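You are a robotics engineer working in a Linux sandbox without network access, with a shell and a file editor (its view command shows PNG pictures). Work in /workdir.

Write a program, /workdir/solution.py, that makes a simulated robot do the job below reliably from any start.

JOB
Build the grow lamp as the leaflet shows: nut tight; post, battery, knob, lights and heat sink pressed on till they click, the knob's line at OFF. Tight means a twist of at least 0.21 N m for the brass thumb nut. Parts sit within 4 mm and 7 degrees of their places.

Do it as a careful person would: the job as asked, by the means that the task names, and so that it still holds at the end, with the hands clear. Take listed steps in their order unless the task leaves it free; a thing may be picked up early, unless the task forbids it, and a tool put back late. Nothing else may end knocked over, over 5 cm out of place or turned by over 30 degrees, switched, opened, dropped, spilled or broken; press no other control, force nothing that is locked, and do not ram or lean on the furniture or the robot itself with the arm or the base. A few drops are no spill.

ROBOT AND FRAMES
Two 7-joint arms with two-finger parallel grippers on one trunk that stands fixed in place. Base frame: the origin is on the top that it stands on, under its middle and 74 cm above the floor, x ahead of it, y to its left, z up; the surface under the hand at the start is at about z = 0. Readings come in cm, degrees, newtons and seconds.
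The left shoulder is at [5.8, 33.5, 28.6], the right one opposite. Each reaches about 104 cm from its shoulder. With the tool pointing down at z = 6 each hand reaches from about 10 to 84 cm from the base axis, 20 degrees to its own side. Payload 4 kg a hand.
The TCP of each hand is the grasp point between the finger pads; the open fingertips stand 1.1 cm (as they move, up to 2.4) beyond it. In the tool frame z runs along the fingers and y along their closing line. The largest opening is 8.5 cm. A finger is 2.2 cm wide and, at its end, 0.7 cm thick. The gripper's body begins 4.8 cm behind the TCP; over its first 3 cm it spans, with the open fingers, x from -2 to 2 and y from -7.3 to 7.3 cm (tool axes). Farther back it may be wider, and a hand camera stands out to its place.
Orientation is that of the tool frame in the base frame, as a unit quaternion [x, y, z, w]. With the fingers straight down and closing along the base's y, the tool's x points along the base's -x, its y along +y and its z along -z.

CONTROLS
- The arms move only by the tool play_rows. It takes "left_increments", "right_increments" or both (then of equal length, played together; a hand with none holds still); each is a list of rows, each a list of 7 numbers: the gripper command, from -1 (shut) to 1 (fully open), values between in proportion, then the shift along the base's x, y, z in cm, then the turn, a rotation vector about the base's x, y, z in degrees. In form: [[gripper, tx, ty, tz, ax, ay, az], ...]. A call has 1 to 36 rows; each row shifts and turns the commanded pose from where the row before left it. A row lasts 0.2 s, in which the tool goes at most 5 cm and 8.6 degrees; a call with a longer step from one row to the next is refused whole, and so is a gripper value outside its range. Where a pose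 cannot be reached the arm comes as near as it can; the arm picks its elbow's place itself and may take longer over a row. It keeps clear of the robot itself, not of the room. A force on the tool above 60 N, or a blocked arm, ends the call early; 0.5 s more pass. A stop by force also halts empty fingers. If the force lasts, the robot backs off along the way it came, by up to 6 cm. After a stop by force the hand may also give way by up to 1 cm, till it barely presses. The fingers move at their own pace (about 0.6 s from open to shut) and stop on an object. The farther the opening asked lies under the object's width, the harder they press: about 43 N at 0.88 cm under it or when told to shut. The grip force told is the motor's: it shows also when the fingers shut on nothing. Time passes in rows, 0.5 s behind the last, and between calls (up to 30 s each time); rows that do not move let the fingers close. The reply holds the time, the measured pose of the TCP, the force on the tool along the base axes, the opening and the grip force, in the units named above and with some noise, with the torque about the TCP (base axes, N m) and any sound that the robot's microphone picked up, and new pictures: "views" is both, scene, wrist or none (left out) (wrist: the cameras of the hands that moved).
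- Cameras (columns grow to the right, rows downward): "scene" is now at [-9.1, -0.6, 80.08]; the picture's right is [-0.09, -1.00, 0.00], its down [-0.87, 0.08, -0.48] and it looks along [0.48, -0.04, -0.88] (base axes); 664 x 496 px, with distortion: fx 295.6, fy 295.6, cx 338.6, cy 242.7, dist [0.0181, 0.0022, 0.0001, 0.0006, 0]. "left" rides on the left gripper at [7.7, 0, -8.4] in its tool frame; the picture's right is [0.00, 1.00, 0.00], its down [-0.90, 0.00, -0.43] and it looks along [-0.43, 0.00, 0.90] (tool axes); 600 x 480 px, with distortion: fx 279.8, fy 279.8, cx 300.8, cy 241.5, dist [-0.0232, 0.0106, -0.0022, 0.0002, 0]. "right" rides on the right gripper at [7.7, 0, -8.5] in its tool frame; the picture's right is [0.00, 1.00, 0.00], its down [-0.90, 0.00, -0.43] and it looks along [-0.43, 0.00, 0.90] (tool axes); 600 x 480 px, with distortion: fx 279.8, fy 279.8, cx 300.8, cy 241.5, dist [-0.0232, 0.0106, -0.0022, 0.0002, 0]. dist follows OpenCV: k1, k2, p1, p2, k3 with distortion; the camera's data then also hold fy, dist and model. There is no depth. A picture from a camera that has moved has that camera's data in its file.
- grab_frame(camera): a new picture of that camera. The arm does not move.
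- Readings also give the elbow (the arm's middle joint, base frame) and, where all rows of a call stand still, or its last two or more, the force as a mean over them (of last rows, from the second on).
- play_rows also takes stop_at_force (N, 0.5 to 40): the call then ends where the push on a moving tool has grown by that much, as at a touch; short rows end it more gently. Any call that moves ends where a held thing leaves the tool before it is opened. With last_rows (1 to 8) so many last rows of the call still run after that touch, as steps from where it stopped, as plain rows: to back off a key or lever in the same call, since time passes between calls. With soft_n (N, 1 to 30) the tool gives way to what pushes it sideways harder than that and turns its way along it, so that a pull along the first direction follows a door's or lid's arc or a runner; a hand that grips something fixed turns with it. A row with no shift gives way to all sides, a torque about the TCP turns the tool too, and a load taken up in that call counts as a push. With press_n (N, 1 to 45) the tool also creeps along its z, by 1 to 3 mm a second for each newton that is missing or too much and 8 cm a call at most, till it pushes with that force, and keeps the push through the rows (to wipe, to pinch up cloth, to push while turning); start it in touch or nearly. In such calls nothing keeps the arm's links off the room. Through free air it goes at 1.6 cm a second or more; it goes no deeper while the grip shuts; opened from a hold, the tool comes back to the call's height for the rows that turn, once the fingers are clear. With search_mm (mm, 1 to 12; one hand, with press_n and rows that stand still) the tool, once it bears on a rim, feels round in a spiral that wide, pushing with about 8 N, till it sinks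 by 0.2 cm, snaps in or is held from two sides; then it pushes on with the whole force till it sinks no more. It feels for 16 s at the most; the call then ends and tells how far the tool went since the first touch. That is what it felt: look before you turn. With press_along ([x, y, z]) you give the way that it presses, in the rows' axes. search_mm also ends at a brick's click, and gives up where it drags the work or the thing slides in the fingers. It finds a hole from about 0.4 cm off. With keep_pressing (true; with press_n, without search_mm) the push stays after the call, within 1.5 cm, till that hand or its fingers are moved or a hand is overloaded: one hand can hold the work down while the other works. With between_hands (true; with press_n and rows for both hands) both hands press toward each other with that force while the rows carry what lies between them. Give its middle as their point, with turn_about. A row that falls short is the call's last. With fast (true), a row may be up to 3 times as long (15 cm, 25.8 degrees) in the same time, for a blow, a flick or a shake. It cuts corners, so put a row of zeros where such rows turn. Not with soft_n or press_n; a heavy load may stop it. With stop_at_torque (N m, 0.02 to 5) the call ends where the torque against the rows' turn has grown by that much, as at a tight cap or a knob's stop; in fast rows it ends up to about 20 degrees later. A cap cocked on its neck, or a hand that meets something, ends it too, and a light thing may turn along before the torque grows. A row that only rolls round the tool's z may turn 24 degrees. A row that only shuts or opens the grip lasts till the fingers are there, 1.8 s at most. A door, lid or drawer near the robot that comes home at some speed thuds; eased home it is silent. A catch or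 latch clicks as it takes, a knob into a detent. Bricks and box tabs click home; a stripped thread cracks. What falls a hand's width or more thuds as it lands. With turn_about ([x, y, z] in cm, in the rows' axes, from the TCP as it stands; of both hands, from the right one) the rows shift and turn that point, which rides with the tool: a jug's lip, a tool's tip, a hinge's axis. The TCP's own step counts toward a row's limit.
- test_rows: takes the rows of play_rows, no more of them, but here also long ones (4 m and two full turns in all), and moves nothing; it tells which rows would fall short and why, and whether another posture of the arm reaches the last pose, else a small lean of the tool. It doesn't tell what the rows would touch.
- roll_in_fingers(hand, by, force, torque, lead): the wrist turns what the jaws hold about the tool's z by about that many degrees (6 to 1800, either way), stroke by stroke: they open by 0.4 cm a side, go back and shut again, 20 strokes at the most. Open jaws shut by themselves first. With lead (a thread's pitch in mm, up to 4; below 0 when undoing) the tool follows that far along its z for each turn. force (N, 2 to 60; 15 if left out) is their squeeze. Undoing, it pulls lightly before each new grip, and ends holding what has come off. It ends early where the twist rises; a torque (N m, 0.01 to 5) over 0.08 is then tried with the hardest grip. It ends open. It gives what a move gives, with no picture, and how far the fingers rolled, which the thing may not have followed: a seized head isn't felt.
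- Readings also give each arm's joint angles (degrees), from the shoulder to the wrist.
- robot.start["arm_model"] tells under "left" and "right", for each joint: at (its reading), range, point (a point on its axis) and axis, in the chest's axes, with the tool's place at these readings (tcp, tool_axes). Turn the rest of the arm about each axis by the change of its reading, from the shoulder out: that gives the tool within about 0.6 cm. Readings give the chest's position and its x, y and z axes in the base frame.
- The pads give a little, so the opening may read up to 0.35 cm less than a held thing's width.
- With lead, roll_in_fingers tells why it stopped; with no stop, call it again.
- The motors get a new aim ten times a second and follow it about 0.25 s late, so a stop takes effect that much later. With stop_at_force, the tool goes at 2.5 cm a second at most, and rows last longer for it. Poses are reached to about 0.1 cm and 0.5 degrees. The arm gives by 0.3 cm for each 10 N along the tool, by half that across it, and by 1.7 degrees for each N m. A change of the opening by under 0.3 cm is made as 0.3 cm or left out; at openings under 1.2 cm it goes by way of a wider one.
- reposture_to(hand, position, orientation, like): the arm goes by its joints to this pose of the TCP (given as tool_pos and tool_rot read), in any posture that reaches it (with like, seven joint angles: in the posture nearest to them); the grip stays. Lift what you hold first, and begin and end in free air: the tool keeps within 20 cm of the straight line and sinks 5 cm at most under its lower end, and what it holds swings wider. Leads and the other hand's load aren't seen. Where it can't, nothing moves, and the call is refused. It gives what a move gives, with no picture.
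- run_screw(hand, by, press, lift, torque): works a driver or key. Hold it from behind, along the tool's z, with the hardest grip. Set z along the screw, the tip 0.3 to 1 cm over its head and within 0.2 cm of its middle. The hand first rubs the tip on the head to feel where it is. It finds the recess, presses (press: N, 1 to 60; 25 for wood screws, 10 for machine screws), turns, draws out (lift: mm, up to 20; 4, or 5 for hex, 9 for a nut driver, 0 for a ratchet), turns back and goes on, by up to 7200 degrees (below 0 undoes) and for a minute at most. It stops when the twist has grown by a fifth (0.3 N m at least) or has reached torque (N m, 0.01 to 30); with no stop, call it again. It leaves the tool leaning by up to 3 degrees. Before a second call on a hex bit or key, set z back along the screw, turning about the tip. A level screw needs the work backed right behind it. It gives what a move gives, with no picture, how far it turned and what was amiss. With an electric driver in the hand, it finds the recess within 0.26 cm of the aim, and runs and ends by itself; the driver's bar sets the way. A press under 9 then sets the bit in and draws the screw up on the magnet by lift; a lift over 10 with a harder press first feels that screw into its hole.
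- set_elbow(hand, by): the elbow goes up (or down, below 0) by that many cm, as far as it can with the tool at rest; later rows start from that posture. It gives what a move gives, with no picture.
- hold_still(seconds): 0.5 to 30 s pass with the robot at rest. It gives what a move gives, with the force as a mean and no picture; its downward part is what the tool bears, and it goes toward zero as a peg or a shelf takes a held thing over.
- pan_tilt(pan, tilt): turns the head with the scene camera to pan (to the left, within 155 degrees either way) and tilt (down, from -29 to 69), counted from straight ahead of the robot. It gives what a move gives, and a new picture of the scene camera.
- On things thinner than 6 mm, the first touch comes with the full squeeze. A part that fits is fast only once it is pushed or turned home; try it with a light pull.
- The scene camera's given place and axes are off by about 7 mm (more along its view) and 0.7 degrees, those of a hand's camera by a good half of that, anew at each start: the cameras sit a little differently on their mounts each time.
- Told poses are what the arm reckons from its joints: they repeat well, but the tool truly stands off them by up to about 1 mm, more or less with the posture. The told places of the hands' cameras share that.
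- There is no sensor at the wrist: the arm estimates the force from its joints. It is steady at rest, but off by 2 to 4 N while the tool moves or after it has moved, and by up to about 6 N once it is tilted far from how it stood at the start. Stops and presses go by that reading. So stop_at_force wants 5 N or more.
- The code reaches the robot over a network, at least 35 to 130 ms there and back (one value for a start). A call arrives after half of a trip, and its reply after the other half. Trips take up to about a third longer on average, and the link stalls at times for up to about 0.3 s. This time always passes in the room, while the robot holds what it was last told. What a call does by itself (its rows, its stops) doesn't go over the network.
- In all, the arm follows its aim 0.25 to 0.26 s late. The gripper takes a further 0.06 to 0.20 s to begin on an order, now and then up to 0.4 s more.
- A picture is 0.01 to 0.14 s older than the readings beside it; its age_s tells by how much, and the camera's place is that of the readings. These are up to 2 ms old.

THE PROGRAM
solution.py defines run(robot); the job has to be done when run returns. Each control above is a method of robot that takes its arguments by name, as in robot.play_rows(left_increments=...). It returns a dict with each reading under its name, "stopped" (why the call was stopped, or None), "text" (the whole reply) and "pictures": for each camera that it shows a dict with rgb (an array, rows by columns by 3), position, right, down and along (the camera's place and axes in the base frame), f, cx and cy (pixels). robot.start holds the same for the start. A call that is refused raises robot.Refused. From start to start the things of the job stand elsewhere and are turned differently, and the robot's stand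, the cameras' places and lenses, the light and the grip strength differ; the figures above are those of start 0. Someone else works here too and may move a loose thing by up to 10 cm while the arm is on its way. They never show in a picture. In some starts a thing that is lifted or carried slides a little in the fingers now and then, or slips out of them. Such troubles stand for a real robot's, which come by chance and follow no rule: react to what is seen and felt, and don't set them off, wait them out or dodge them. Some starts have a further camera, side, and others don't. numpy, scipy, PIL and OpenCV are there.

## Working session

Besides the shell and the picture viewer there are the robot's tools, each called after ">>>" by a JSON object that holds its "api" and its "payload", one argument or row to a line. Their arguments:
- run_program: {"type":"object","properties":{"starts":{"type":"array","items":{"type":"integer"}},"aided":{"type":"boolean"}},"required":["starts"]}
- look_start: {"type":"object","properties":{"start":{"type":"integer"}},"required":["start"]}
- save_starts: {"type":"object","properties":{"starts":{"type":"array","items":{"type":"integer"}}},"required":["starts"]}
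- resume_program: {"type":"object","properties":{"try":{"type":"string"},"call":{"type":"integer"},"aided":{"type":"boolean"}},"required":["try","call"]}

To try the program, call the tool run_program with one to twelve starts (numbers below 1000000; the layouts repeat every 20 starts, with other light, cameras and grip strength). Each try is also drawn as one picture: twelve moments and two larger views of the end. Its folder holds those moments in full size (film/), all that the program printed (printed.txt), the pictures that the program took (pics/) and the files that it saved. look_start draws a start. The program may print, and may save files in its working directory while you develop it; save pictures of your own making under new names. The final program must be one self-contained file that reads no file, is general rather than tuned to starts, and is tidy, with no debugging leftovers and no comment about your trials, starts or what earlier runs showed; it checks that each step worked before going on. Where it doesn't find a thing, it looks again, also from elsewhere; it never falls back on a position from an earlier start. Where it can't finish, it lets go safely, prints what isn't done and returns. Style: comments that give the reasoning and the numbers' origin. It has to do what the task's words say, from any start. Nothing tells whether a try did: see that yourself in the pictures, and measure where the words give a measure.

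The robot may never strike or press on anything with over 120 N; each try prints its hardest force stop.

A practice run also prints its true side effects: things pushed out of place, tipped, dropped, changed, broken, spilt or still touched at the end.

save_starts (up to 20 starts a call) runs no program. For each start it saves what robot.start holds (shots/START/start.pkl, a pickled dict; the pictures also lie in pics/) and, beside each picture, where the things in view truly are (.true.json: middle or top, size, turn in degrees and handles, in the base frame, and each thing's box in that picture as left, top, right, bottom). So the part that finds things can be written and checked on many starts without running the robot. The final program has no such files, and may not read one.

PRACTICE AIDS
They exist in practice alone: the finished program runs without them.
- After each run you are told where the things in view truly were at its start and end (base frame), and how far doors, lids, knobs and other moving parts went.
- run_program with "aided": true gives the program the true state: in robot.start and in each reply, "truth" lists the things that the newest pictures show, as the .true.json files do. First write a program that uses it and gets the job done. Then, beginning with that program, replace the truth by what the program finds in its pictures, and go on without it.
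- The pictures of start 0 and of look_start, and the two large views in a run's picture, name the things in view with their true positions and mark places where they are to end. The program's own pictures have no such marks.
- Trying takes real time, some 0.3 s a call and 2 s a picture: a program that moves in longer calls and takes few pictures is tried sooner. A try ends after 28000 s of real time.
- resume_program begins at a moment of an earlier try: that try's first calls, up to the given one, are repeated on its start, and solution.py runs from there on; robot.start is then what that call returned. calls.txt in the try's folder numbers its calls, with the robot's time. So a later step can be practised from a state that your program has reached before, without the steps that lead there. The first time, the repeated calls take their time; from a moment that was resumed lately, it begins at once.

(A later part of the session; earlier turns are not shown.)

```bash
cd /workdir && cat src/10_geometry.py src/20_shapes.py src/25_kit.py
```

```text
import itertools
import math
from dataclasses import dataclass, replace
from functools import cached_property, lru_cache

import cv2
import numpy as np
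from scipy.ndimage import maximum_filter
from scipy.spatial.distance import cdist
from scipy.spatial.transform import Rotation

# ---------------------------------------------------------------- geometry
# Lengths are in cm and angles in degrees.  A pose is a 4 x 4 matrix.

X, Y, Z = np.eye(3)
DOWN = np.diag([-1.0, 1.0, -1.0])       # fingers down, camera towards the robot


def unit(v):
    return v / (np.linalg.norm(v, axis=-1, keepdims=True) + 1e-12)


def wrap(angle, period=360.0):
    return (angle + period / 2) % period - period / 2


def turn(vector):
    """Rotation matrix of a rotation vector."""
    return cv2.Rodrigues(np.radians(np.asarray(vector, float)))[0]


def turn_of(R):
    return Rotation.from_matrix(R).as_rotvec(degrees=True)


def frame(p=(0, 0, 0), R=np.eye(3)):
    T = np.eye(4)
    T[:3, :3], T[:3, 3] = R, p
    return T


def inverse(T):
    return frame(-T[:3, :3].T @ T[:3, 3], T[:3, :3].T)


def apply(T, points):
    return np.asarray(points, float) @ T[:3, :3].T + T[:3, 3]


def shifted(T, by):
    return frame(T[:3, 3] + by, T[:3, :3])


def nudged(T, step):
    """T after a small shift and turn (six numbers) about its own origin."""
    return frame(T[:3, 3] + step[:3], turn(step[3:]) @ T[:3, :3])


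def offset(A, B):
    """The shift and turn (six numbers) that take pose A to pose B."""
    return np.r_[B[:3, 3] - A[:3, 3], turn_of(B[:3, :3] @ A[:3, :3].T)]


def heading(v):
    return math.degrees(math.atan2(v[1], v[0]))


def angle_between(a, b):
    return math.degrees(math.acos(np.clip(unit(a) @ unit(b), -1, 1)))


def turn_onto(a, b):
    """The least rotation that takes direction a to direction b."""
    return turn(unit(np.cross(a, b)) * angle_between(a, b))


def aim(yaw, lean=0.0):
    """Tool pointing down, turned by yaw and leant about its closing line
    (above 0 the wrist moves to the camera's side)."""
    return turn(yaw * Z) @ turn(-lean * Y) @ DOWN


class Shape:
    """A rigid thing: convex solids, the edges a camera sees, and coloured spots."""

    def __init__(self):
        self.solids, self.hull, self._edges, self._spots = [], [], [], []

    def line(self, a, b, side, other=None, smooth=False):
        """An edge between faces with the normals side and other.  A smooth one
        (a facet border of a round face) shows only where it is the outline."""
        a, b = np.asarray(a, float), np.asarray(b, float)
        length = np.linalg.norm(b - a)
        n = int(length / 0.3) + 1
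        rest = np.r_[(b - a) / n, side, side if other is None else other, smooth]
        self._edges += [np.r_[a + (b - a) * (i + 0.5) / n, rest] for i in range(n)]

    @staticmethod
    def outline(at, size, z):
        """Corners of a rectangle (size is a pair) or a circle (size is its radius)."""
        if np.ndim(size):
            xy = np.array([[1, 1], [-1, 1], [-1, -1], [1, -1]]) * np.asarray(size) / 2
        else:
            a = np.linspace(0, 2 * np.pi, 72 if size > 2 else 32, endpoint=False)
            xy = size * np.c_[np.cos(a), np.sin(a)]
        return np.c_[xy + at, np.full(len(xy), z)]

    def mark(self, at, size, z, up=1):
        """The rim of a hole or a label on a level face."""
        ring = self.outline(at, size, z)
        for a, b in zip(ring, np.roll(ring, -1, 0)):
            self.line(a, b, up * Z)
        return self

    def rounding(self, size, z, radius):
        """The outline of a box's rounded top edges."""
        for t in np.radians([0, 22.5, 45, 67.5, 90]):
            ring = self.outline((0, 0), np.subtract(size, 2 * radius * (1 - math.sin(t))),
                                z - radius * (1 - math.cos(t)))
            for a, b in zip(ring, np.roll(ring, -1, 0)):
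                out = unit(np.cross(b - a, Z))
                self.line(a, b, *(math.sin(t + d) * out + math.cos(t + d) * Z
                                  for d in (-np.pi / 16, np.pi / 16)), smooth=True)
        return self

    def prism(self, at, size, z0, z1, top=None, edges='bst', paint=None, pose=np.eye(4)):
        """A box or a cone; edges picks its bottom, side and top edges."""
        low = apply(pose, self.outline(at, size, z0))
        high = apply(pose, self.outline(at, size if top is None else top, z1))
        up, n = pose[:3, 2], len(low)
        sides = unit(np.cross(np.roll(low, -1, 0) - low, high - low))
        for i in range(n if edges else 0):
            j = (i + 1) % n
            if 'b' in edges:
                self.line(low[i], low[j], sides[i], -up)
            if 't' in edges:
                self.line(high[i], high[j], sides[i], up)
            if 's' in edges:
                self.line(low[i], high[i], sides[i], sides[i - 1], smooth=n > 4)
        some = slice(None, None, max(1, n // 16))
        normals = np.vstack([sides[some], up, -up])
        anchors = np.vstack([low[some], high[0], low[0]])
        self.solids.append((normals, (normals * anchors).sum(1)))
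        self.hull.append((low[some], high[some]))
        if paint:
            for i in range(0, n, max(1, n // 8)):
                j = (i + 1) % n
                self.spot((low[i] + low[j] + high[i] + high[j]) / 4, paint, sides[i])
        return self

    def spot(self, p, colour, normal=Z):
        self._spots.append((np.asarray(p, float), np.asarray(normal, float), colour))
        return self

    def spots_round(self, radius, z, colour, up=1):
        for p in self.outline((0, 0), radius, z)[::4 if radius <= 2 else 9]:
            self.spot(p, colour, up * Z)
        return self

    @cached_property
    def edges(self):
        e = np.array(self._edges)
        return e[:, 0:3], e[:, 3:6], e[:, 6:9], e[:, 9:12], e[:, 12] > 0

    @cached_property
    def spots(self):
        return tuple(np.array(column) for column in zip(*self._spots))

    @cached_property
    def corners(self):
        return np.vstack([np.vstack(pair) for pair in self.hull])

    @cached_property
    def middle(self):
        return (self.corners.min(0) + self.corners.max(0)) / 2

    @cached_property
    def radius(self):
        return np.linalg.norm(self.corners - self.middle, axis=1).max()

    @cached_property
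    def skin(self):
        """Points along the solids' edges, a centimetre apart at most."""
        points = []
        for low, high in self.hull:
            for a, b in zip(np.vstack([low, high, low]),
                            np.vstack([np.roll(low, 1, 0), np.roll(high, 1, 0), high])):
                points.append(np.linspace(a, b, int(np.linalg.norm(b - a)) + 2))
        points = np.vstack(points)
        return points[np.unique(np.round(points / 0.35), axis=0, return_index=True)[1]]

    def gaps(self, points):
        """How far each point is outside each solid (at least), below 0 inside."""
        return np.array([(points @ n.T - d).max(1) for n, d in self.solids])

    def way_out(self, points, way, margin=0.0):
        """How far each point must go that way to be past the shape, grown by margin."""
        need = np.zeros(len(points))
        for n, d in self.solids:
            slope = n @ way
            slope[np.abs(slope) < 1e-6] = 1e-6
            cross = (d + margin - points @ n.T) / slope
            enter, leave = cross[:, slope < 0].max(1), cross[:, slope > 0].min(1)
            need = np.maximum(need, np.where(enter < leave, leave, 0))
        return need

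    def hides(self, points, eye, margin=-0.02):
        """Which points the solids, grown by margin, hide from the eye."""
        hidden = np.zeros(len(points), bool)
        rays = unit(points - eye)
        if not (np.linalg.norm(np.cross(rays, self.middle - eye), axis=1) < self.radius + 0.5).any():
            return hidden
        for n, d in self.solids:
            here, there = points @ n.T - d - margin, eye @ n.T - d - margin
            cross = here / (here - there + 1e-12)
            enter = np.where(here > 0, np.where(there > 0, 2, cross), 0).max(1)
            leave = np.where((here <= 0) & (there > 0), cross, 1).min(1)
            hidden |= enter < leave
        return hidden


def facing(edges, eye):
    """Which edge samples show from the eye (or from each of many eyes)."""
    P, _, A, B, smooth = edges
    a = eye @ A.T > (P * A).sum(1)
    b = eye @ B.T > (P * B).sum(1)
    return np.where(smooth, a ^ b, a | b)


# ---------------------------------------------------------------- the hand

def knuckle(width):
    """(y, z) of a finger's outer pivot: its 5.75 cm link swings about (1.32, -7.75)."""
    sine = (min(width, 8.5) / 2 - 0.55) / 5.75
    return 1.32 + 5.75 * sine, -7.75 + 5.75 * math.sqrt(1 - sine * sine)


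def fingertip(width):
    """How far the fingertips stand beyond the TCP: 1.1 cm open, 2.4 cm shut."""
    return knuckle(width)[1] + 4.45


def bar(shape, a, b, breadth, thickness):
    """Adds a link from a to b, both (y, z) in the tool frame."""
    a, b = np.r_[0, a], np.r_[0, b]
    w = unit(b - a)
    shape.prism((0, 0), (breadth, thickness), -0.4, np.linalg.norm(b - a) + 0.4, edges='',
                pose=frame(a, np.c_[X, np.cross(w, X), w]))


@lru_cache(maxsize=None)
def gripper(width, whole=False):
    """The hand at an opening, measured in pictures that the other hand took of it:
    what its own camera sees of it, or the whole with cameras and wrist, a little large."""
    shape, tip = Shape(), fingertip(width)
    y, z = knuckle(width)
    swing = math.asin((y - 1.32) / 5.75) - math.asin(3.7 / 5.75)
    crank = (3.06 + 3.17 * math.cos(swing + 0.12), -8.35 - 3.17 * math.sin(swing + 0.12))
    for s in (1, -1):
        shape.prism((0, s * (width / 2 + 0.37)), (2.2, 0.74), tip - 3.8, tip, edges='')
        shape.prism((0, s * (width / 2 + 0.95)), (1.5, 0.6), tip - 3.8, tip - 0.7, edges='')
        bar(shape, (s * 1.32, -7.75), (s * y, z), 3.9, 1.2)
        bar(shape, (s * y, z + 0.2), (s * (y + 1.8), z - 0.65), 2.7, 1.2)
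        bar(shape, (s * (y + 1.8), z - 0.65), (s * crank[0], crank[1]), 2.7, 1.2)
    shape.prism((0, 0), (6.0, 8.4), -10.0, -6.5, top=(3.0, 4.0), edges='')
    shape.prism((0, 0), 4.1, -13.0, -10.0, edges='')
    if whole:
        shape.prism((0, 0), (3.1, 4.2), -1.55, 1.55, edges='', pose=frame((8.3, 0, -9.75), turn(-25 * Y)))     # the camera
        shape.prism((5.6, 0), (4.0, 4.2), -13.0, -9.9, edges='')        # its strut
        shape.prism((-4.4, 0), (2.8, 4.0), -12.5, -7.8, edges='')       # the cable's plug
        shape.prism((2.4, 0), (13.6, 10.4), -17.5, -13.0, edges='')
        shape.prism((0, 0), (10.0, 10.0), -36.0, -17.5, edges='')
    return shape


# ---------------------------------------------------------------- the kit
# Sizes were measured in close-up pictures.  Each thing's origin is at its bottom,
# and in the finished lamp all of them have the foot's heading.

DECK = 1.2                  # the foot's top
SOCKET, RING, BAY, PIN = (-8.5, 2.5), (1.5, 2.0), (-7.5, -4.2), (8.5, -4.2)
HOLES = {'red': 6.2, 'blue': 10.0, 'white': 13.8}       # along the head, as its labels say
HEAD_TOP = 1.38
TRAY_FLOOR = 0.4
STANDS = {'post': (5.5, 2.0), 'spacer': (-6.0, -8.0)}       # holder and peg on the yellow tray
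O = (0, 0)


def foot_shape():
    s = Shape().prism(O, (22.7, 13.7), 0, DECK, edges='').rounding((23, 14), DECK, 0.3)
    s.prism(SOCKET, (3.09, 3.09), DECK, 4.6).mark(SOCKET, (2.27, 2.27), 4.6)
    s.prism(RING, 3.74, DECK, 1.72, edges='bt').mark(RING, 3.54, 1.72)
    s.prism(BAY, (5.7, 3.5), DECK, 2.0).mark(BAY, (5.16, 2.96), 2.0)
    s.prism(PIN, 0.27, DECK, 2.2, edges='st')
    for x, y in itertools.product((-10, -4, 6, 10), (-1.2, 2, 6)):
        s.spot((x, y, DECK), 'olive')
    return s


def tray_shape(colour):
    s = Shape().prism(O, (24, 28), 0, TRAY_FLOOR, edges='')
    for k, (length, out) in enumerate(((25, 14.5), (29, 12.5)) * 2):
        side = frame(R=turn(90 * k * Z))
        s.prism((0, out - 0.35), (length - 1, 0.7), 0, 1.45, edges='', pose=side)
        s.line(*apply(side, [(x, out, 1.35) for x in (2 - length / 2, length / 2 - 2)]), Z)
        for x in (-0.4, -0.15, 0.15, 0.4):
            s.spot(apply(side, (x * length, out - 1.8, TRAY_FLOOR)), colour)
    return s


def yellow_tray_shape():
    """With the post's holder and the spacer's peg."""
    s = tray_shape('yellow').prism(STANDS['post'], (3.3, 3.3), TRAY_FLOOR, 3.4, paint='wood')
    return s.prism(STANDS['spacer'], 0.33, TRAY_FLOOR, 1.4, edges='t')


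def grey_tray_shape():
    """With three wooden rings for the lights."""
    s = tray_shape('grey')
    for x in (-6.5, 0, 6.5):
        s.prism((x, -8.5), 1.6, TRAY_FLOOR, 1.4, paint='wood')
    return s


def leaflet_shape():
    """An A3 sheet on a stand, leaning back from its lower edge."""
    board = frame(R=turn(-27 * X))
    s = Shape().prism((0, 0.15), (42, 0.3), 0, 29.7, pose=board)
    for x, z in itertools.product((-20.3, 20.3), (4, 9, 14)):
        s.spot(apply(board, (x, 0, z)), 'paper', -board[:3, 1])
    for x in np.linspace(-20, 20, 9):       # the bare table just before it tells its depth
        s.spot(apply(board, (x, 0, 0.5)), 'paper', -board[:3, 1]).spot((x, -1.2, 0), 'wood')
    return s.spot((-22.5, 1, 0), 'wood').spot((22.5, 1, 0), 'wood')


def head_shape():
    s = Shape().prism(O, (2.7, 2.7), 0, 2.0).mark(O, (1.22, 1.22), 2.0).mark(O, (1.22, 1.22), 0, -1)
    s.prism((2.55, 0), (2.4, 1.75), 0, 1.72, edges='t')
    s.prism((10, 0), (12.4, 4.8), 0, HEAD_TOP)
    for x in HOLES.values():
        s.mark((x, 0), 0.95, HEAD_TOP).mark((x, 0), 0.95, 0, -1)
        s.spot((x, 1.7, HEAD_TOP), 'white').spot((x, 1.7, 0), 'white', -Z).spot((x, -1.7, 0), 'white', -Z)
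    for x, colour in ((HOLES['red'], 'line'), (HOLES['blue'], 'label')):
        s.mark((x, -1.86), (3.18, 1.13), HEAD_TOP)
        s.spot((x - 1.2, -1.86, HEAD_TOP), colour).spot((x + 1.2, -1.86, HEAD_TOP), colour)
    for x in (4.33, 15.67):
        s.prism((x, 0), (0.3, 3.73), HEAD_TOP, 1.87, edges='t')
    return s.spot((2.5, 0, 1.72), 'white').spot((2.5, 0, 0), 'white', -Z)


def sink_shape():
    """A hollow lid with eight fins; of the inner ones only the ends show well."""
    s = Shape().prism(O, (12.3, 4.7), 0, 1.6, edges='bs', paint='black').mark(O, (11.8, 4.2), 0, -1)
    fins = np.linspace(-2.25, 2.25, 8)
    for y in fins[[0, -1]]:
        s.prism((0, y), (12.3, 0.2), 1.6, 2.4, edges='st')
    for x in (-6.15, 6.15):
        for a, b in zip(fins, fins[1:]):
            s.line((x, a + 0.1, 1.6), (x, b - 0.1, 1.6), Z, x * X)
        for y in fins[1:-1]:
            s.line((x, y - 0.1, 2.4), (x, y + 0.1, 2.4), Z, x * X)
            for side in (-0.1, 0.1):
                s.line((x, y + side, 1.6), (x, y + side, 2.4), side * Y, x * X)
    for x, y in itertools.product((-5.3, -2, 2, 5.3), (-1.3, 1.3)):
        s.spot((x, y, 2.0), 'black').spot((x, y, 0), 'black', -Z)
    return s


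def post_shape():
    s = Shape().prism(O, (1.8, 1.8), 0, 12.0, edges='bs').prism(O, (2.7, 2.7), 12.0, 12.5)
    s.prism(O, (1.2, 1.2), 12.5, 14.35).prism(O, 0.35, 14.35, 16.6, edges='st')
    return s


def battery_shape():
    s = Shape().prism(O, (5.0, 2.8), 0, 2.8)
    for x, y in itertools.product((-2.15, 2.15), (-1, 1)):
        s.spot((x, y * 0.8, 2.8), 'green').spot((x, y * 0.8, 0), 'green', -Z).spot((x, y * 1.4, 1.4), 'green', y * Y)
    return s.spot((2.5, 0, 1.4), 'green', X).spot((-2.5, 0, 1.4), 'green', -X)


def knob_shape():
    s = Shape().prism(O, 1.4, 0, 1.6, paint='shaded').prism(O, 1.4, 1.6, 1.8, 1.28, edges='t')
    s.mark((0, 0.65), (0.2, 1.1), 1.8)
    for x, y in ((-0.75, 0), (0.75, 0), (0, -0.75)):
        s.spot((x, y, 1.8), 'white').spot((x, y, 0), 'white', -Z)
    return s


def washer_shape(radius, bore, z0, z1, colour):
    s = Shape().prism(O, radius, z0, z1, paint=colour).mark(O, bore, z1)
    return s.spots_round((radius + bore) / 2, z1, colour).spots_round((radius + bore) / 2, z0, colour, -1)


def nut_shape():
    return washer_shape(1.5, 0.42, 0.4, 1.4, 'brass').prism(O, 0.85, 0, 0.4, edges='bs').mark(O, 0.42, 0, -1)


def saucer_shape():
    s = Shape().prism(O, 3.12, 0, 2.0, 3.9, paint='clay').mark(O, 3.47, 2.0)
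    return s.spots_round(2.1, 2.0, 'clay').spots_round(2.1, 0, 'clay', -1)


def light_shape(colour):
    s = Shape().prism(O, 1.3, 1.0, 2.2, paint='shaded' if colour == 'white' else colour)
    s.prism(O, 0.88, 0.3, 1.0, edges='s', paint='cream').prism(O, 0.58, 0, 0.3, 0.88, edges='bs')
    return s.spots_round(0.7, 2.2, colour).spot((0, 0, 2.2), colour).spots_round(0.3, 0, 'cream', -1)


UPRIGHT, UPSIDE_DOWN, ON_SIDE, ON_END = (0, 0, 0), (180, 0, 0), (90, 0, 0), (0, 90, 0)


@dataclass(eq=False)
class Kind:
    """What is known of a thing before it is seen."""
    shape: Shape
    period: float               # the turn about its z after which it is the same; 0 if round
    colour: str = None          # a colour that always shows near its middle
    rests: tuple = (UPRIGHT,)   # the ways that it can lie


ANY_WAY = (UPRIGHT, UPSIDE_DOWN, ON_SIDE)
KINDS = {
    'foot': Kind(foot_shape(), 360),
    'yellow tray': Kind(yellow_tray_shape(), 360),
    'grey tray': Kind(grey_tray_shape(), 360),
    'leaflet': Kind(leaflet_shape(), 360),
    'saucer': Kind(saucer_shape(), 0, 'clay', (UPRIGHT, UPSIDE_DOWN)),
    'battery': Kind(battery_shape(), 180, 'green', (UPRIGHT, ON_SIDE, ON_END)),
    'knob': Kind(knob_shape(), 0, 'white', ANY_WAY),
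    'post': Kind(post_shape(), 90, None, (UPRIGHT, (88, 0, 0))),
    'head': Kind(head_shape(), 360, 'white', ANY_WAY + ((-90, 0, 0),)),
    'spacer': Kind(washer_shape(1.1, 0.65, 0, 0.8, 'dark'), 0, 'dark', (UPRIGHT, ON_SIDE)),
    'nut': Kind(nut_shape(), 0, 'brass', ANY_WAY),
    **{colour + ' light': Kind(light_shape(colour), 0, colour, ANY_WAY) for colour in HOLES},
    'heat sink': Kind(sink_shape(), 180, 'black', ANY_WAY),
}


@dataclass(eq=False)
class Hold:
    """A way to take a part: across width, with the pads on the band from low to high."""
    width: float
    low: float
    high: float
    yaws: tuple = (0,)      # of the tool about the part's z, besides those that symmetry gives
    x: float = 0.0
    cost: float = 0.0

    @property
    def middle(self):
        return np.array([self.x, 0, (self.low + self.high) / 2])


@dataclass(eq=False)
class Step:
    """One step of the leaflet."""
    part: str
    on: str             # what carries it
    seat: tuple         # where its origin ends, in that thing's frame
    entry: float        # how far above that it first meets anything,
    lodged: float       # below what height it has found its way in,
    proud: float        # and at what height it rests under a light push
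    holds: tuple
    period: int = 0     # it may be seated at any multiple of this turn; 0 at any turn
    clicks: bool = True

    @property
    def spins(self):
        return [frame(R=turn(angle * Z)) for angle in range(0, 360, self.period or 15)]

    @property
    def unmarked(self):
        """The step for a part that is only moved about, when the knob's line is no matter."""
        return replace(self, period=0, holds=[replace(self.holds[0], yaws=(0,))]) if self.part == 'knob' else self


STEPS = (
    Step('saucer', 'foot', (*RING, DECK), 0.5, 0.22, 0, (Hold(7.8, 0.7, 2.0),), clicks=False),
    Step('battery', 'foot', (*BAY, DECK), 0.8, 0.35, 0.1, (Hold(2.8, 1.1, 2.8), Hold(5.0, 1.1, 2.8, (90,), cost=0.5)), 180),
    Step('knob', 'foot', (*PIN, DECK), 1.0, 0.55, 0.2, (Hold(2.8, 0.35, 1.6, tuple(range(0, 360, 15))),), 360),
    Step('post', 'foot', (*SOCKET, DECK), 3.4, 0.7, 0.15, (Hold(1.2, 12.6, 14.35), Hold(1.8, 8.5, 11.0, cost=2)), 90),
    Step('head', 'post', (0, 0, 12.5), 4.1, 1.2, 0,
         (Hold(2.7, 0.35, 2.0, (0, 180)), Hold(4.8, 0.2, 1.38, (0, 180), 7.4, 1.5)), 360, clicks=False),
    Step('spacer', 'head', (0, 0, 2.0), 2.1, 1.4, 0, (Hold(2.2, 0.15, 0.8),), clicks=False),
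    Step('nut', 'head', (0, 0, 2.8), 1.3, 1.08, 0.8, (Hold(3.0, 0.4, 1.4),), clicks=False),
    *(Step(colour + ' light', 'head', (x, 0, HEAD_TOP - 1.0), 1.0, 0.68, 0.4, (Hold(2.6, 1.15, 2.2),))
      for colour, x in HOLES.items()),
    Step('heat sink', 'head', (10, 0, HEAD_TOP), 1.15, 0.45, 0.15, (Hold(4.7, 0.5, 2.4),), 180),
)
STEP_OF = {step.part: step for step in STEPS}
DROOP = 2.5         # degrees by which the head hangs on the post till the nut is tight
```

```bash
cd /workdir && cat src/30_vision.py src/35_search.py
```

```text
# ---------------------------------------------------------------- vision

# The ranges of log(red / green), log(blue / green) and log brightness that each
# material takes under the room's lights and the cameras' colour casts.
PALETTE = {
    'olive': ((-0.17, -0.03), (-0.11, 0.0), (3.9, 4.85)),
    'clay': ((0.42, 0.66), (-0.6, -0.2), (3.8, 5.0)),
    'white': ((-0.05, 0.09), (-0.25, 0.04), (5.25, 5.6)),
    'shaded': ((-0.06, 0.14), (-0.36, 0.06), (4.7, 5.6)),       # the side of a white thing
    'red': ((0.7, 1.6), (-0.25, 0.08), (3.9, 5.2)),
    'line': ((0.14, 1.6), (-0.18, 0.08), (4.2, 5.5)),           # red, blurred with white
    'blue': ((-0.7, -0.15), (0.4, 1.0), (4.0, 5.2)),
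    'label': ((-0.7, -0.05), (0.15, 1.0), (4.3, 5.4)),          # blue, blurred with white
    'paper': ((-0.08, 0.1), (-0.1, 0.1), (4.4, 5.6)),
    'black': ((-0.12, 0.16), (-0.5, 0.18), (2.0, 4.25)),
    'dark': ((-0.06, 0.18), (-0.55, 0.16), (3.0, 4.6)),
    'green': ((-0.8, -0.28), (-0.78, -0.35), (4.0, 5.15)),
    'brass': ((0.12, 0.45), (-2.6, -0.85), (3.9, 5.3)),
    'wood': ((0.14, 0.4), (-0.6, -0.2), (4.3, 5.35)),
    'cream': ((-0.03, 0.12), (-0.6, -0.15), (4.6, 5.6)),
    'yellow': ((0.07, 0.22), (-0.85, -0.62), (4.6, 5.35)),
    'grey': ((-0.08, 0.04), (-0.04, 0.07), (4.8, 5.35)),
}


def likeness(rgb, colour, shade=0.0):
    """How well pixels fit a colour of the palette, which may be darker by shade, from 0 to 1."""
    log = np.log(rgb + 8)
    tone = np.dstack([log[..., 0] - log[..., 1], log[..., 2] - log[..., 1], log.mean(2)])
    low, high = np.float32(PALETTE[colour]).T
    miss = (tone - np.clip(tone, low - np.float32(shade * Z), high)) / np.float32([0.05, 0.07, 0.15])
    return np.exp(-(miss ** 2).sum(2) / 2)


@dataclass(eq=False)
class Body:
    """A shape at a pose: in the base frame, or in the tool's if it rides with the hand."""
    shape: Shape
    pose: np.ndarray
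    in_hand: bool = False
    score: float = 0.0


def score_of(body):
    return body.score


def middle_of(body):
    return apply(body.pose, body.shape.middle)


def lowest(body):
    return (body.shape.corners @ body.pose[2, :3]).min() + body.pose[2, 3]


def squared(body, normal):
    """The body turned about its middle to lie true against a face with that normal
    (the table, a finger's pad), if that takes less than 8 degrees."""
    own = normal @ body.pose[:3, :3]
    R = body.pose[:3, :3] @ turn_onto(np.where(np.abs(own) < 0.14, 0, own), own)
    return Body(body.shape, frame(middle_of(body) - R @ body.shape.middle, R), body.in_hand, body.score)


def flipped(body):
    """The body in the same place, the other way up."""
    R = body.pose[:3, :3] @ turn(UPSIDE_DOWN)
    return Body(body.shape, frame(middle_of(body) - R @ body.shape.middle, R), body.in_hand, body.score)


def on_table(body):
    return Body(body.shape, frame(body.pose[:3, 3] * [1, 1, 0], turn(heading(body.pose[:3, 0]) * Z)))


def sample(image, pixels, mode=cv2.INTER_LINEAR):
    return cv2.remap(image, pixels.astype(np.float32), None, mode, borderMode=cv2.BORDER_REPLICATE)


def told_camera(picture):
    u, _, vt = np.linalg.svd(np.c_[picture['right'], picture['down'], picture['along']])
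    return frame(picture['position'], u @ vt)


class View:
    """One picture of a hand's camera, with the tool's pose and what may hide things."""

    def __init__(self, arm, reply):
        picture = reply['pictures'][arm.side]
        self.arm, self.lens = arm, picture
        self.told = told_camera(picture)
        self.width = round(reply[arm.side + '_width'], 1)
        self.held, self.blockers = [arm.held] if arm.held else [], []
        self.forget()

    def forget(self):
        """Frees the maps that a search has made."""
        self._likeness, self._grain = {}, {}

    @cached_property
    def soft(self):
        return cv2.GaussianBlur(self.lens['rgb'].astype(np.float32), (0, 0), 0.7)

    @cached_property
    def slopes(self):
        return [cv2.Sobel(self.soft, -1, dx, 1 - dx, scale=1 / 8) for dx in (1, 0)]

    @cached_property
    def level(self):
        return cv2.GaussianBlur(self.soft.mean(2), (0, 0), 2.5) + 25

    @property
    def camera(self):
        return self.told @ self.arm.correction

    @property
    def tool(self):
        return self.told @ inverse(self.arm.told_mount)

    def place(self, body):
        return self.tool @ body.pose if body.in_hand else body.pose

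    def pixels(self, Q):
        """Pixels of points in the camera's frame (OpenCV's lens model)."""
        k1, k2, p1, p2, _ = map(float, self.lens['dist'])
        z = np.maximum(Q[..., 2], 0.5)
        x, y = np.clip(Q[..., 0] / z, -3, 3), np.clip(Q[..., 1] / z, -3, 3)
        r = x * x + y * y
        s = 1 + k1 * r + k2 * r * r
        u = self.lens['f'] * (x * s + 2 * p1 * x * y + p2 * (r + 2 * x * x)) + self.lens['cx']
        v = self.lens['fy'] * (y * s + p1 * (r + 2 * y * y) + 2 * p2 * x * y) + self.lens['cy']
        return np.stack([u, v], -1)

    def within(self, uv, border=4):
        h, w = self.lens['rgb'].shape[:2]
        u, v = uv[..., 0], uv[..., 1]
        return (u > border) & (v > border) & (u < w - 1 - border) & (v < h - 1 - border)

    def unblocked(self, points, body=None):
        """Which points (base frame) neither the hand nor another known thing hides."""
        eye = self.camera[:3, 3]
        clear = np.ones(len(points), bool)
        for other in [Body(gripper(self.width), np.eye(4), True)] + self.blockers:
            if body is not None and other.shape is body.shape:
                continue
            back = inverse(self.place(other))
            # Edges close to another outline are spoilt by the blur; what is held
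            # touches the fingers and can spare no margin.
            margin = -0.03 if body is not None and body.in_hand or not other.in_hand else 0.15
            clear[clear] = ~other.shape.hides(apply(back, points[clear]), apply(back, eye), margin)
        return clear

    @cached_property
    def open_pixels(self):
        """1 where the picture shows more than the hand and what it holds."""
        h, w = self.lens['rgb'].shape[:2]
        v, u = np.mgrid[3:h:6, 3:w:6].reshape(2, -1)
        rays = np.c_[(u - self.lens['cx']) / self.lens['f'], (v - self.lens['cy']) / self.lens['fy'], np.ones(len(u))]
        hidden = np.zeros(len(rays), bool)
        for body in [Body(gripper(self.width), np.eye(4))] + self.held:
            T = inverse(body.pose) @ self.arm.mount
            hidden |= body.shape.hides(apply(T, 30 * rays), T[:3, 3], 0.3)
        return cv2.resize(np.float32(~hidden).reshape(len(range(3, h, 6)), -1), (w, h))

    def likeness(self, colour):
        if colour not in self._likeness:
            self._likeness[colour] = likeness(self.soft, colour)
        return self._likeness[colour]

    def grain(self, blur):
        """The edges' directions as a field of doubled angles, in which the two sides
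        of a line add up and the speckle of a cloth cancels."""
        if blur not in self._grain:
            gx, gy = self.slopes
            field = np.dstack([(gy * gy - gx * gx).sum(2), (-2 * gx * gy).sum(2)])
            field /= ((gx * gx + gy * gy).sum(2) + (1.5 * EDGE_CONTRAST * self.level) ** 2)[..., None]
            self._grain[blur] = cv2.GaussianBlur(field, (0, 0), blur) * math.hypot(1, blur / 2)
        return self._grain[blur]

    def shown(self, body):
        """Indices of the body's edge samples that are in sight."""
        T, P = self.place(body), body.shape.edges[0]
        eye = apply(inverse(T), self.camera[:3, 3])
        Q = apply(inverse(self.camera) @ T, P)
        index = np.flatnonzero(facing(body.shape.edges, eye) & self.within(self.pixels(Q)) & (Q[:, 2] > 2))
        index = index[~body.shape.hides(P[index], eye)]
        return index[self.unblocked(apply(T, P[index]), body)]

    def trace(self, body, index, reach):
        """Looks across each edge sample for the picture's edge, within about reach
        pixels.  Gives the samples (camera frame), the pixel normals, the offsets
        found, their strengths (0 to 1) and the pixel length each one stands for."""
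        T = inverse(self.camera) @ self.place(body)
        Q = apply(T, body.shape.edges[0][index])
        uv = self.pixels(Q)
        along = self.pixels(Q + body.shape.edges[1][index] @ T[:3, :3].T) - uv
        length = np.linalg.norm(along, axis=1)
        along = unit(along)
        across = along[:, ::-1] * [1, -1]
        steps = np.arange(-math.ceil(4 * reach) - 1, math.ceil(4 * reach) + 2) / 2
        sums = [0, 0]
        for slide in (-1.5, 0, 1.5):
            grid = (uv + slide * along)[:, None] + steps[:, None] * across[:, None]
            for k in (0, 1):
                sums[k] = sums[k] + sample(self.slopes[k], grid, cv2.INTER_CUBIC) / 3
        rise, drift = (np.linalg.norm(sums[0] * d[:, None, :1] + sums[1] * d[:, None, 1:], axis=2)
                       for d in (across, along))
        contrast = np.maximum(rise - drift, 0) / sample(self.level, grid)
        strength = contrast ** 2 / (contrast ** 2 + EDGE_CONTRAST ** 2)
        peak = (rise[:, 1:-1] >= rise[:, :-2]) & (rise[:, 1:-1] > rise[:, 2:])
        merit = peak * (strength * np.sqrt(contrast) * np.exp(-(steps / reach) ** 2 / 2))[:, 1:-1]
        rows, k = np.arange(len(Q)), merit.argmax(1) + 1
        a, b, c = rise[rows, k - 1], rise[rows, k], rise[rows, k + 1]
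        offset = steps[k] + 0.25 * np.clip((a - c) / (a - 2 * b + c - 1e-9), -1, 1)
        return Q, across, offset, strength[rows, k] * peak[rows, k - 1], length

    def pull(self, body, index, reach):
        """The edges' pull on the body, as weighted least-squares rows: the gradient
        of each offset by its point (camera frame), the points, and the offsets."""
        Q, across, offset, strength, length = self.trace(body, index, reach)
        g = np.c_[across, -(across * Q[:, :2]).sum(1) / Q[:, 2]] * self.lens['f'] / Q[:, 2:]
        # An edge is good to about half a pixel, and errs alike over some ten pixels.
        w = np.sqrt(strength * np.minimum(length / 10, 1) / (1 + (2 * offset / reach) ** 2)) / 0.5
        return g * w[:, None], Q, offset * w


EDGE_CONTRAST = 0.02        # slope per pixel, as a share of the brightness: twice the grain
# The reaches, in pixels, by which a fit closes in:
FINE = (2.5, 2, 1.5, 1.2, 1.2)
COARSE = (5, 4, 3, 2, 2, 1.5, 1.2, 1.2)
WIDE = (10, 8, 7, 6) + COARSE       # from near by, this doesn't catch on the wrong side of a thin wall


def pose_rows(view, body, g, Q):
    """Rows for a shift and turn of the body in its parent's axes."""
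    M = view.arm.mount if body.in_hand else view.camera
    g = g @ M[:3, :3].T
    return np.c_[g, np.radians(np.cross(apply(M, Q) - body.pose[:3, 3], g))]


def fit(body, views, sigma, reaches=FINE):
    """The body moved onto its edges in the views.  sigma is how well its pose was
    known: three shifts and three turns in its parent's axes."""
    body, start = Body(body.shape, body.pose, body.in_hand), body.pose
    prior = 1 / np.maximum(sigma, 1e-4) ** 2
    for n, reach in enumerate(reaches):
        if n % 3 == 0:
            indices = [view.shown(body) for view in views]
        H = np.diag(prior)
        b = -prior * offset(start, body.pose)
        for view, index in zip(views, indices):
            if len(index):
                g, Q, r = view.pull(body, index, reach)
                J = pose_rows(view, body, g, Q)
                H, b = H + J.T @ J, b + J.T @ r
        body.pose = nudged(body.pose, np.linalg.solve(H, b))
    body.score = agreement(body, views, indices)
    return body


def agreement(body, views, indices):
    """The share of the edges in sight that the pictures bear out."""
    found, sought = 0.0, 10.0
    for view, index in zip(views, indices):
        if len(index):
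            _, _, offset, strength, length = view.trace(body, index, 1.2)
            found += (length * strength * np.exp(-(offset / 1.2) ** 2 / 2)).sum()
            sought += length.sum()
    return found / sought


def calibrate(arm, foot, views):
    """Corrects the camera's place on its hand (told to about 0.4 cm and 0.4 degrees)
    till the views agree on the foot."""
    foot = on_table(foot)
    start = foot.pose
    prior = 1 / np.r_[0.4, 0.4, 0.6, 0.5, 0.5, 0.5, 2, 2, 0.02, 0.02, 0.02, 5] ** 2
    for n, reach in enumerate((8, 6, 5) + COARSE):
        if n % 3 == 0:
            indices = [view.shown(foot) for view in views]
        H, b = np.diag(prior), -prior * np.r_[offset(np.eye(4), arm.correction), offset(start, foot.pose)]
        for view, index in zip(views, indices):
            if len(index):
                # Blur takes half a pixel off a dark outline, so that from 33 cm the foot
                # looks 0.2 cm farther off than it is; this goes with the distance squared.
                seeming = Body(foot.shape, shifted(foot.pose, -0.2 * (view.camera[2, 3] / 33) ** 2 * Z))
                g, Q, r = view.pull(seeming, index, reach)
                J = np.c_[-g, -np.radians(np.cross(Q, g)), pose_rows(view, foot, g, Q)]
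                H, b = H + J.T @ J, b + J.T @ r
        step = np.linalg.solve(H, b)
        arm.correction = arm.correction @ nudged(np.eye(4), step[:6])
        foot.pose = nudged(foot.pose, step[6:])
    return agreement(foot, views, indices)


# ---------------------------------------------------------------- finding things

def batches(places, views, radius):
    """Each view with batches of the places that it shows, in its camera's frame."""
    for view in views:
        back = inverse(view.camera)
        middles = np.float32(apply(back, places))
        some = np.flatnonzero(view.within(view.pixels(middles), -8 * radius) & (middles[:, 2] > 5))
        for i in range(0, len(some), 4000):
            yield view, back[:3, :3], some[i:i + 4000], middles[some[i:i + 4000], None]


def colour_near(colour, places, views):
    """The share of the views that show the colour close to each place."""
    cross = np.vstack([0 * X, 0.85 * np.eye(3), -0.85 * np.eye(3)])
    found, sought = np.zeros(len(places)), np.full(len(places), 0.2)
    for view, back, some, middles in batches(places, views, 0):
        uv = view.pixels(middles + np.float32(cross @ back.T))
        weight = sample(view.open_pixels, uv[:, :1])[:, 0]
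        found[some] += weight * sample(view.likeness(colour), uv).max(1)
        sought[some] += weight
    return found / sought


def colour_match(shape, R, places, views):
    """For the shape turned by R with its middle at each of the places: the share
    of its spots facing the cameras that have their colours."""
    if not shape.spots:
        return np.ones(len(places))
    P, N, colours = shape.spots
    P, N = (P - shape.middle) @ R.T, N @ R.T
    found, sought = np.zeros(len(places)), np.ones(len(places))
    for view, back, some, middles in batches(places, views, shape.radius):
        front = unit(view.camera[:3, 3] - places[some]) @ N.T > 0.3
        for colour in set(colours[front.any(0)]):
            k = (colours == colour) & front.any(0)
            uv = view.pixels(middles + np.float32(P[k] @ back.T))
            weight = front[:, k] * view.within(uv) * sample(view.open_pixels, uv)
            found[some] += (weight * sample(view.likeness(colour), uv)).sum(1)
            sought[some] += weight.sum(1)
    return found / sought


def edge_match(shape, R, places, views, step):
    """The same for its edges: how well they run with the pictures' grain, blurred
    to suit the step between the places."""
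    edges = [column[::len(column) // 160 + 1] for column in shape.edges]
    found, sought = np.zeros(len(places)), np.full(len(places), 10.0)
    for view, back, some, middles in batches(places, views, shape.radius):
        front = facing(edges, (view.camera[:3, 3] - places[some]) @ R + shape.middle)
        k = front.any(0)
        P, along = (np.float32(v[k] @ R.T @ back.T) for v in (edges[0] - shape.middle, edges[1]))
        Q = middles + P
        uv = view.pixels(Q)
        du, dv = np.moveaxis(along[:, :2] - Q[..., :2] / np.maximum(Q[..., 2:], 1) * along[:, 2:], 2, 0)
        weight = front[:, k] * view.within(uv) * sample(view.open_pixels, uv)
        blur = round(0.55 * step * view.lens['f'] / np.median(middles[..., 2]) + 0.5)
        grain = sample(view.grain(min(blur, 8)), uv)
        run = (grain[..., 0] * (du * du - dv * dv) + grain[..., 1] * 2 * du * dv) / (du * du + dv * dv + 1e-9)
        found[some] += (weight * np.minimum(run, 0.8)).sum(1)
        sought[some] += weight.sum(1)
    return found / sought


def best_views(point, views, count=4):
    """The views that show a point from nearest by."""
    def distance(view):
        Q = apply(inverse(view.camera), point)
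        uv = view.pixels(Q)
        shown = Q[2] > 2 and view.within(uv, 20) and sample(view.open_pixels, uv[None, None])[0, 0] > 0.5
        return np.linalg.norm(Q) + 100 * (not shown)
    return sorted(views, key=distance)[:count]


def colours_shown(body, views):
    """The share of the body's spots in plain sight that have their colours."""
    found, sought = 0.3, 0.3
    for view in views if body.shape.spots else ():
        P, N, colours = body.shape.spots
        T = view.place(body)
        eye = apply(inverse(T), view.camera[:3, 3])
        uv = view.pixels(apply(inverse(view.camera) @ T, P))
        seen = ((unit(eye - P) * N).sum(1) > 0.3) & view.within(uv) & ~body.shape.hides(P, eye, -0.08)
        for k in np.flatnonzero(seen & view.unblocked(apply(T, P), body)):
            # In the hand's shadow, or turned from the light, white is a third as bright.
            rgb = sample(view.soft, uv[None, k:k + 1])
            found += max(likeness(rgb, colours[k])[0, 0], 0.75 * likeness(rgb, colours[k], 1.2)[0, 0])
            sought += 1
    return found / sought


def colour_beyond(body, colour, views):
    """The share of a halo just outside the body's outline that has the colour still,
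    as when a small model is laid over a piece of something larger."""
    found, sought = 0.0, 1.0
    for view in views:
        Q = apply(inverse(view.camera) @ view.place(body), body.shape.corners)
        if Q[:, 2].min() > 2:
            uv = view.pixels(Q)
            grown = uv[:, None] + Shape.outline(O, 2.5 + 0.3 * view.lens['f'] / Q[:, 2].mean(), 0)[::6, :2]
            hull = cv2.convexHull(np.float32(grown.reshape(-1, 2)))[:, 0]
            halo = np.linspace(hull, np.roll(hull, 1, 0), 8)
            weight = view.within(halo) * sample(view.open_pixels, halo) * np.linalg.norm(halo[1] - halo[0], axis=1)
            found += (weight * sample(view.likeness(colour), halo)).sum()
            sought += weight.sum()
    return found / sought


def read_line(knob, views):
    """The knob turned so that its line lies on the reddest ray of its top, and how
    clearly that ray stands out, from 0 to 1."""
    angles = np.radians(np.arange(0, 360, 2))
    rays = np.array([np.c_[-r * np.sin(angles), r * np.cos(angles), np.full(180, 1.8)] for r in (0.45, 0.65, 0.85, 1.05)])
    redness, total = np.zeros(180), 1e-9
    for view in views:
        T = view.place(knob)
        eye = apply(inverse(T), view.camera[:3, 3]) - 1.8 * Z
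        uv = view.pixels(apply(inverse(view.camera) @ T, rays))
        if unit(eye)[2] > 0.25 and view.within(uv).all():
            rgb, weight = sample(view.soft, uv) + 8, 1 / (eye @ eye)
            seen = view.unblocked(apply(T, rays.reshape(-1, 3)), knob).reshape(4, -1)
            redness += weight * (seen * np.log(rgb[..., 0] / rgb[..., 1])).mean(0)
            total += weight
    redness = (redness - np.median(redness)) / total
    peak = np.maximum(redness - 0.6 * redness.max(), 0)
    T = knob.pose @ frame(R=turn(heading([peak @ np.cos(angles), peak @ np.sin(angles)]) * Z))
    return Body(knob.shape, T, knob.in_hand, knob.score), min(redness.max() / 0.08, 1)


def appraise(body, views, sigma, reaches=COARSE):
    """The body fitted, with a score for how far edges and colours bear it out."""
    body = fit(body, views, sigma, reaches)
    if body.shape is KINDS['knob'].shape:
        body, line = read_line(body, views)
        body = fit(body, views, np.minimum(sigma, 0.5), FINE[2:])
        upright = views[0].place(body)[2, 2] > 0.5
        body.score *= 0.6 + 0.4 * line if upright else 0.9
    if body.shape is KINDS['nut'].shape and views[0].place(body)[2, 2] < -0.5:
        body.score *= 1.25      # an upright nut has no edge that an overturned one lacks
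    body.score *= colours_shown(body, views) ** 0.5
    return body


def refit(body, views, sigmas):
    """The body fitted with the least of these freedoms that explains the pictures
    nearly as well as any, as a free fit also follows every glint and shadow."""
    best = None
    for sigma in sigmas:
        other = max((appraise(best or body, views, sigma, reaches) for reaches in (COARSE, WIDE)), key=score_of)
        if best is None or other.score > 1.15 * best.score + 0.04:
            best = other
    return best


def search(kind, views, ground, rests=None):
    """Tries the thing at every place and heading, first by colour, then by edges, and
    fits the best few.  ground(step) gives the places where it might stand."""
    shape = kind.shape
    step = float(np.clip(shape.radius / 11, 0.35, 1.2))
    places, starts = ground(step), []
    if kind.colour:
        share = colour_near(kind.colour, places + shape.middle[2] * Z, views)
        places = places[share > max(0.35, 0.7 * share.max(initial=0))]
    for rest in rests or kind.rests:
        period = kind.period if rest in (UPRIGHT, UPSIDE_DOWN) else 360
        tries = []
        for yaw in np.linspace(0, period, int(math.radians(period) * shape.radius / step / 1.5) + 1, endpoint=False):
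            R = turn(yaw * Z) @ turn(rest)
            middles = places - ((shape.corners - shape.middle) @ R[2]).min() * Z
            colour = colour_match(shape, R, middles, views)
            good = np.flatnonzero(colour > max(0.3, 0.6 * colour.max(initial=0)))
            worth = colour[good] ** 0.5 * edge_match(shape, R, middles[good], views, step)
            tries += [(worth[i], yaw, middles[good[i]], R) for i in np.argsort(-worth)[:40]]
        kept = []
        for one in sorted(tries, key=lambda t: -t[0]):
            if len(kept) < 3 and all(np.linalg.norm(one[2] - other[2]) > 4 * step
                                     or abs(wrap(one[1] - other[1], period or 1)) > 40 for other in kept):
                kept.append(one)
        starts += kept
    found = []
    for worth, _, middle, R in starts:
        if worth > 0.6 * max(start[0] for start in starts):
            body = Body(shape, frame(middle - R @ shape.middle, R))
            near = best_views(middle, views)
            body = appraise(body, near, [step, step, 0.1, 0.3, 0.3, 8], (6 * step + 2,) + COARSE)
            if kind.colour:
                body.score *= 1 - 0.6 * colour_beyond(body, kind.colour, near)
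            if R[2, 2] < 0.9:
                body.score *= 0.92      # in doubt, a thing still stands as it was laid out
            found.append(body)
    for view in views:
        view.forget()
    return sorted(found, key=score_of, reverse=True)
```

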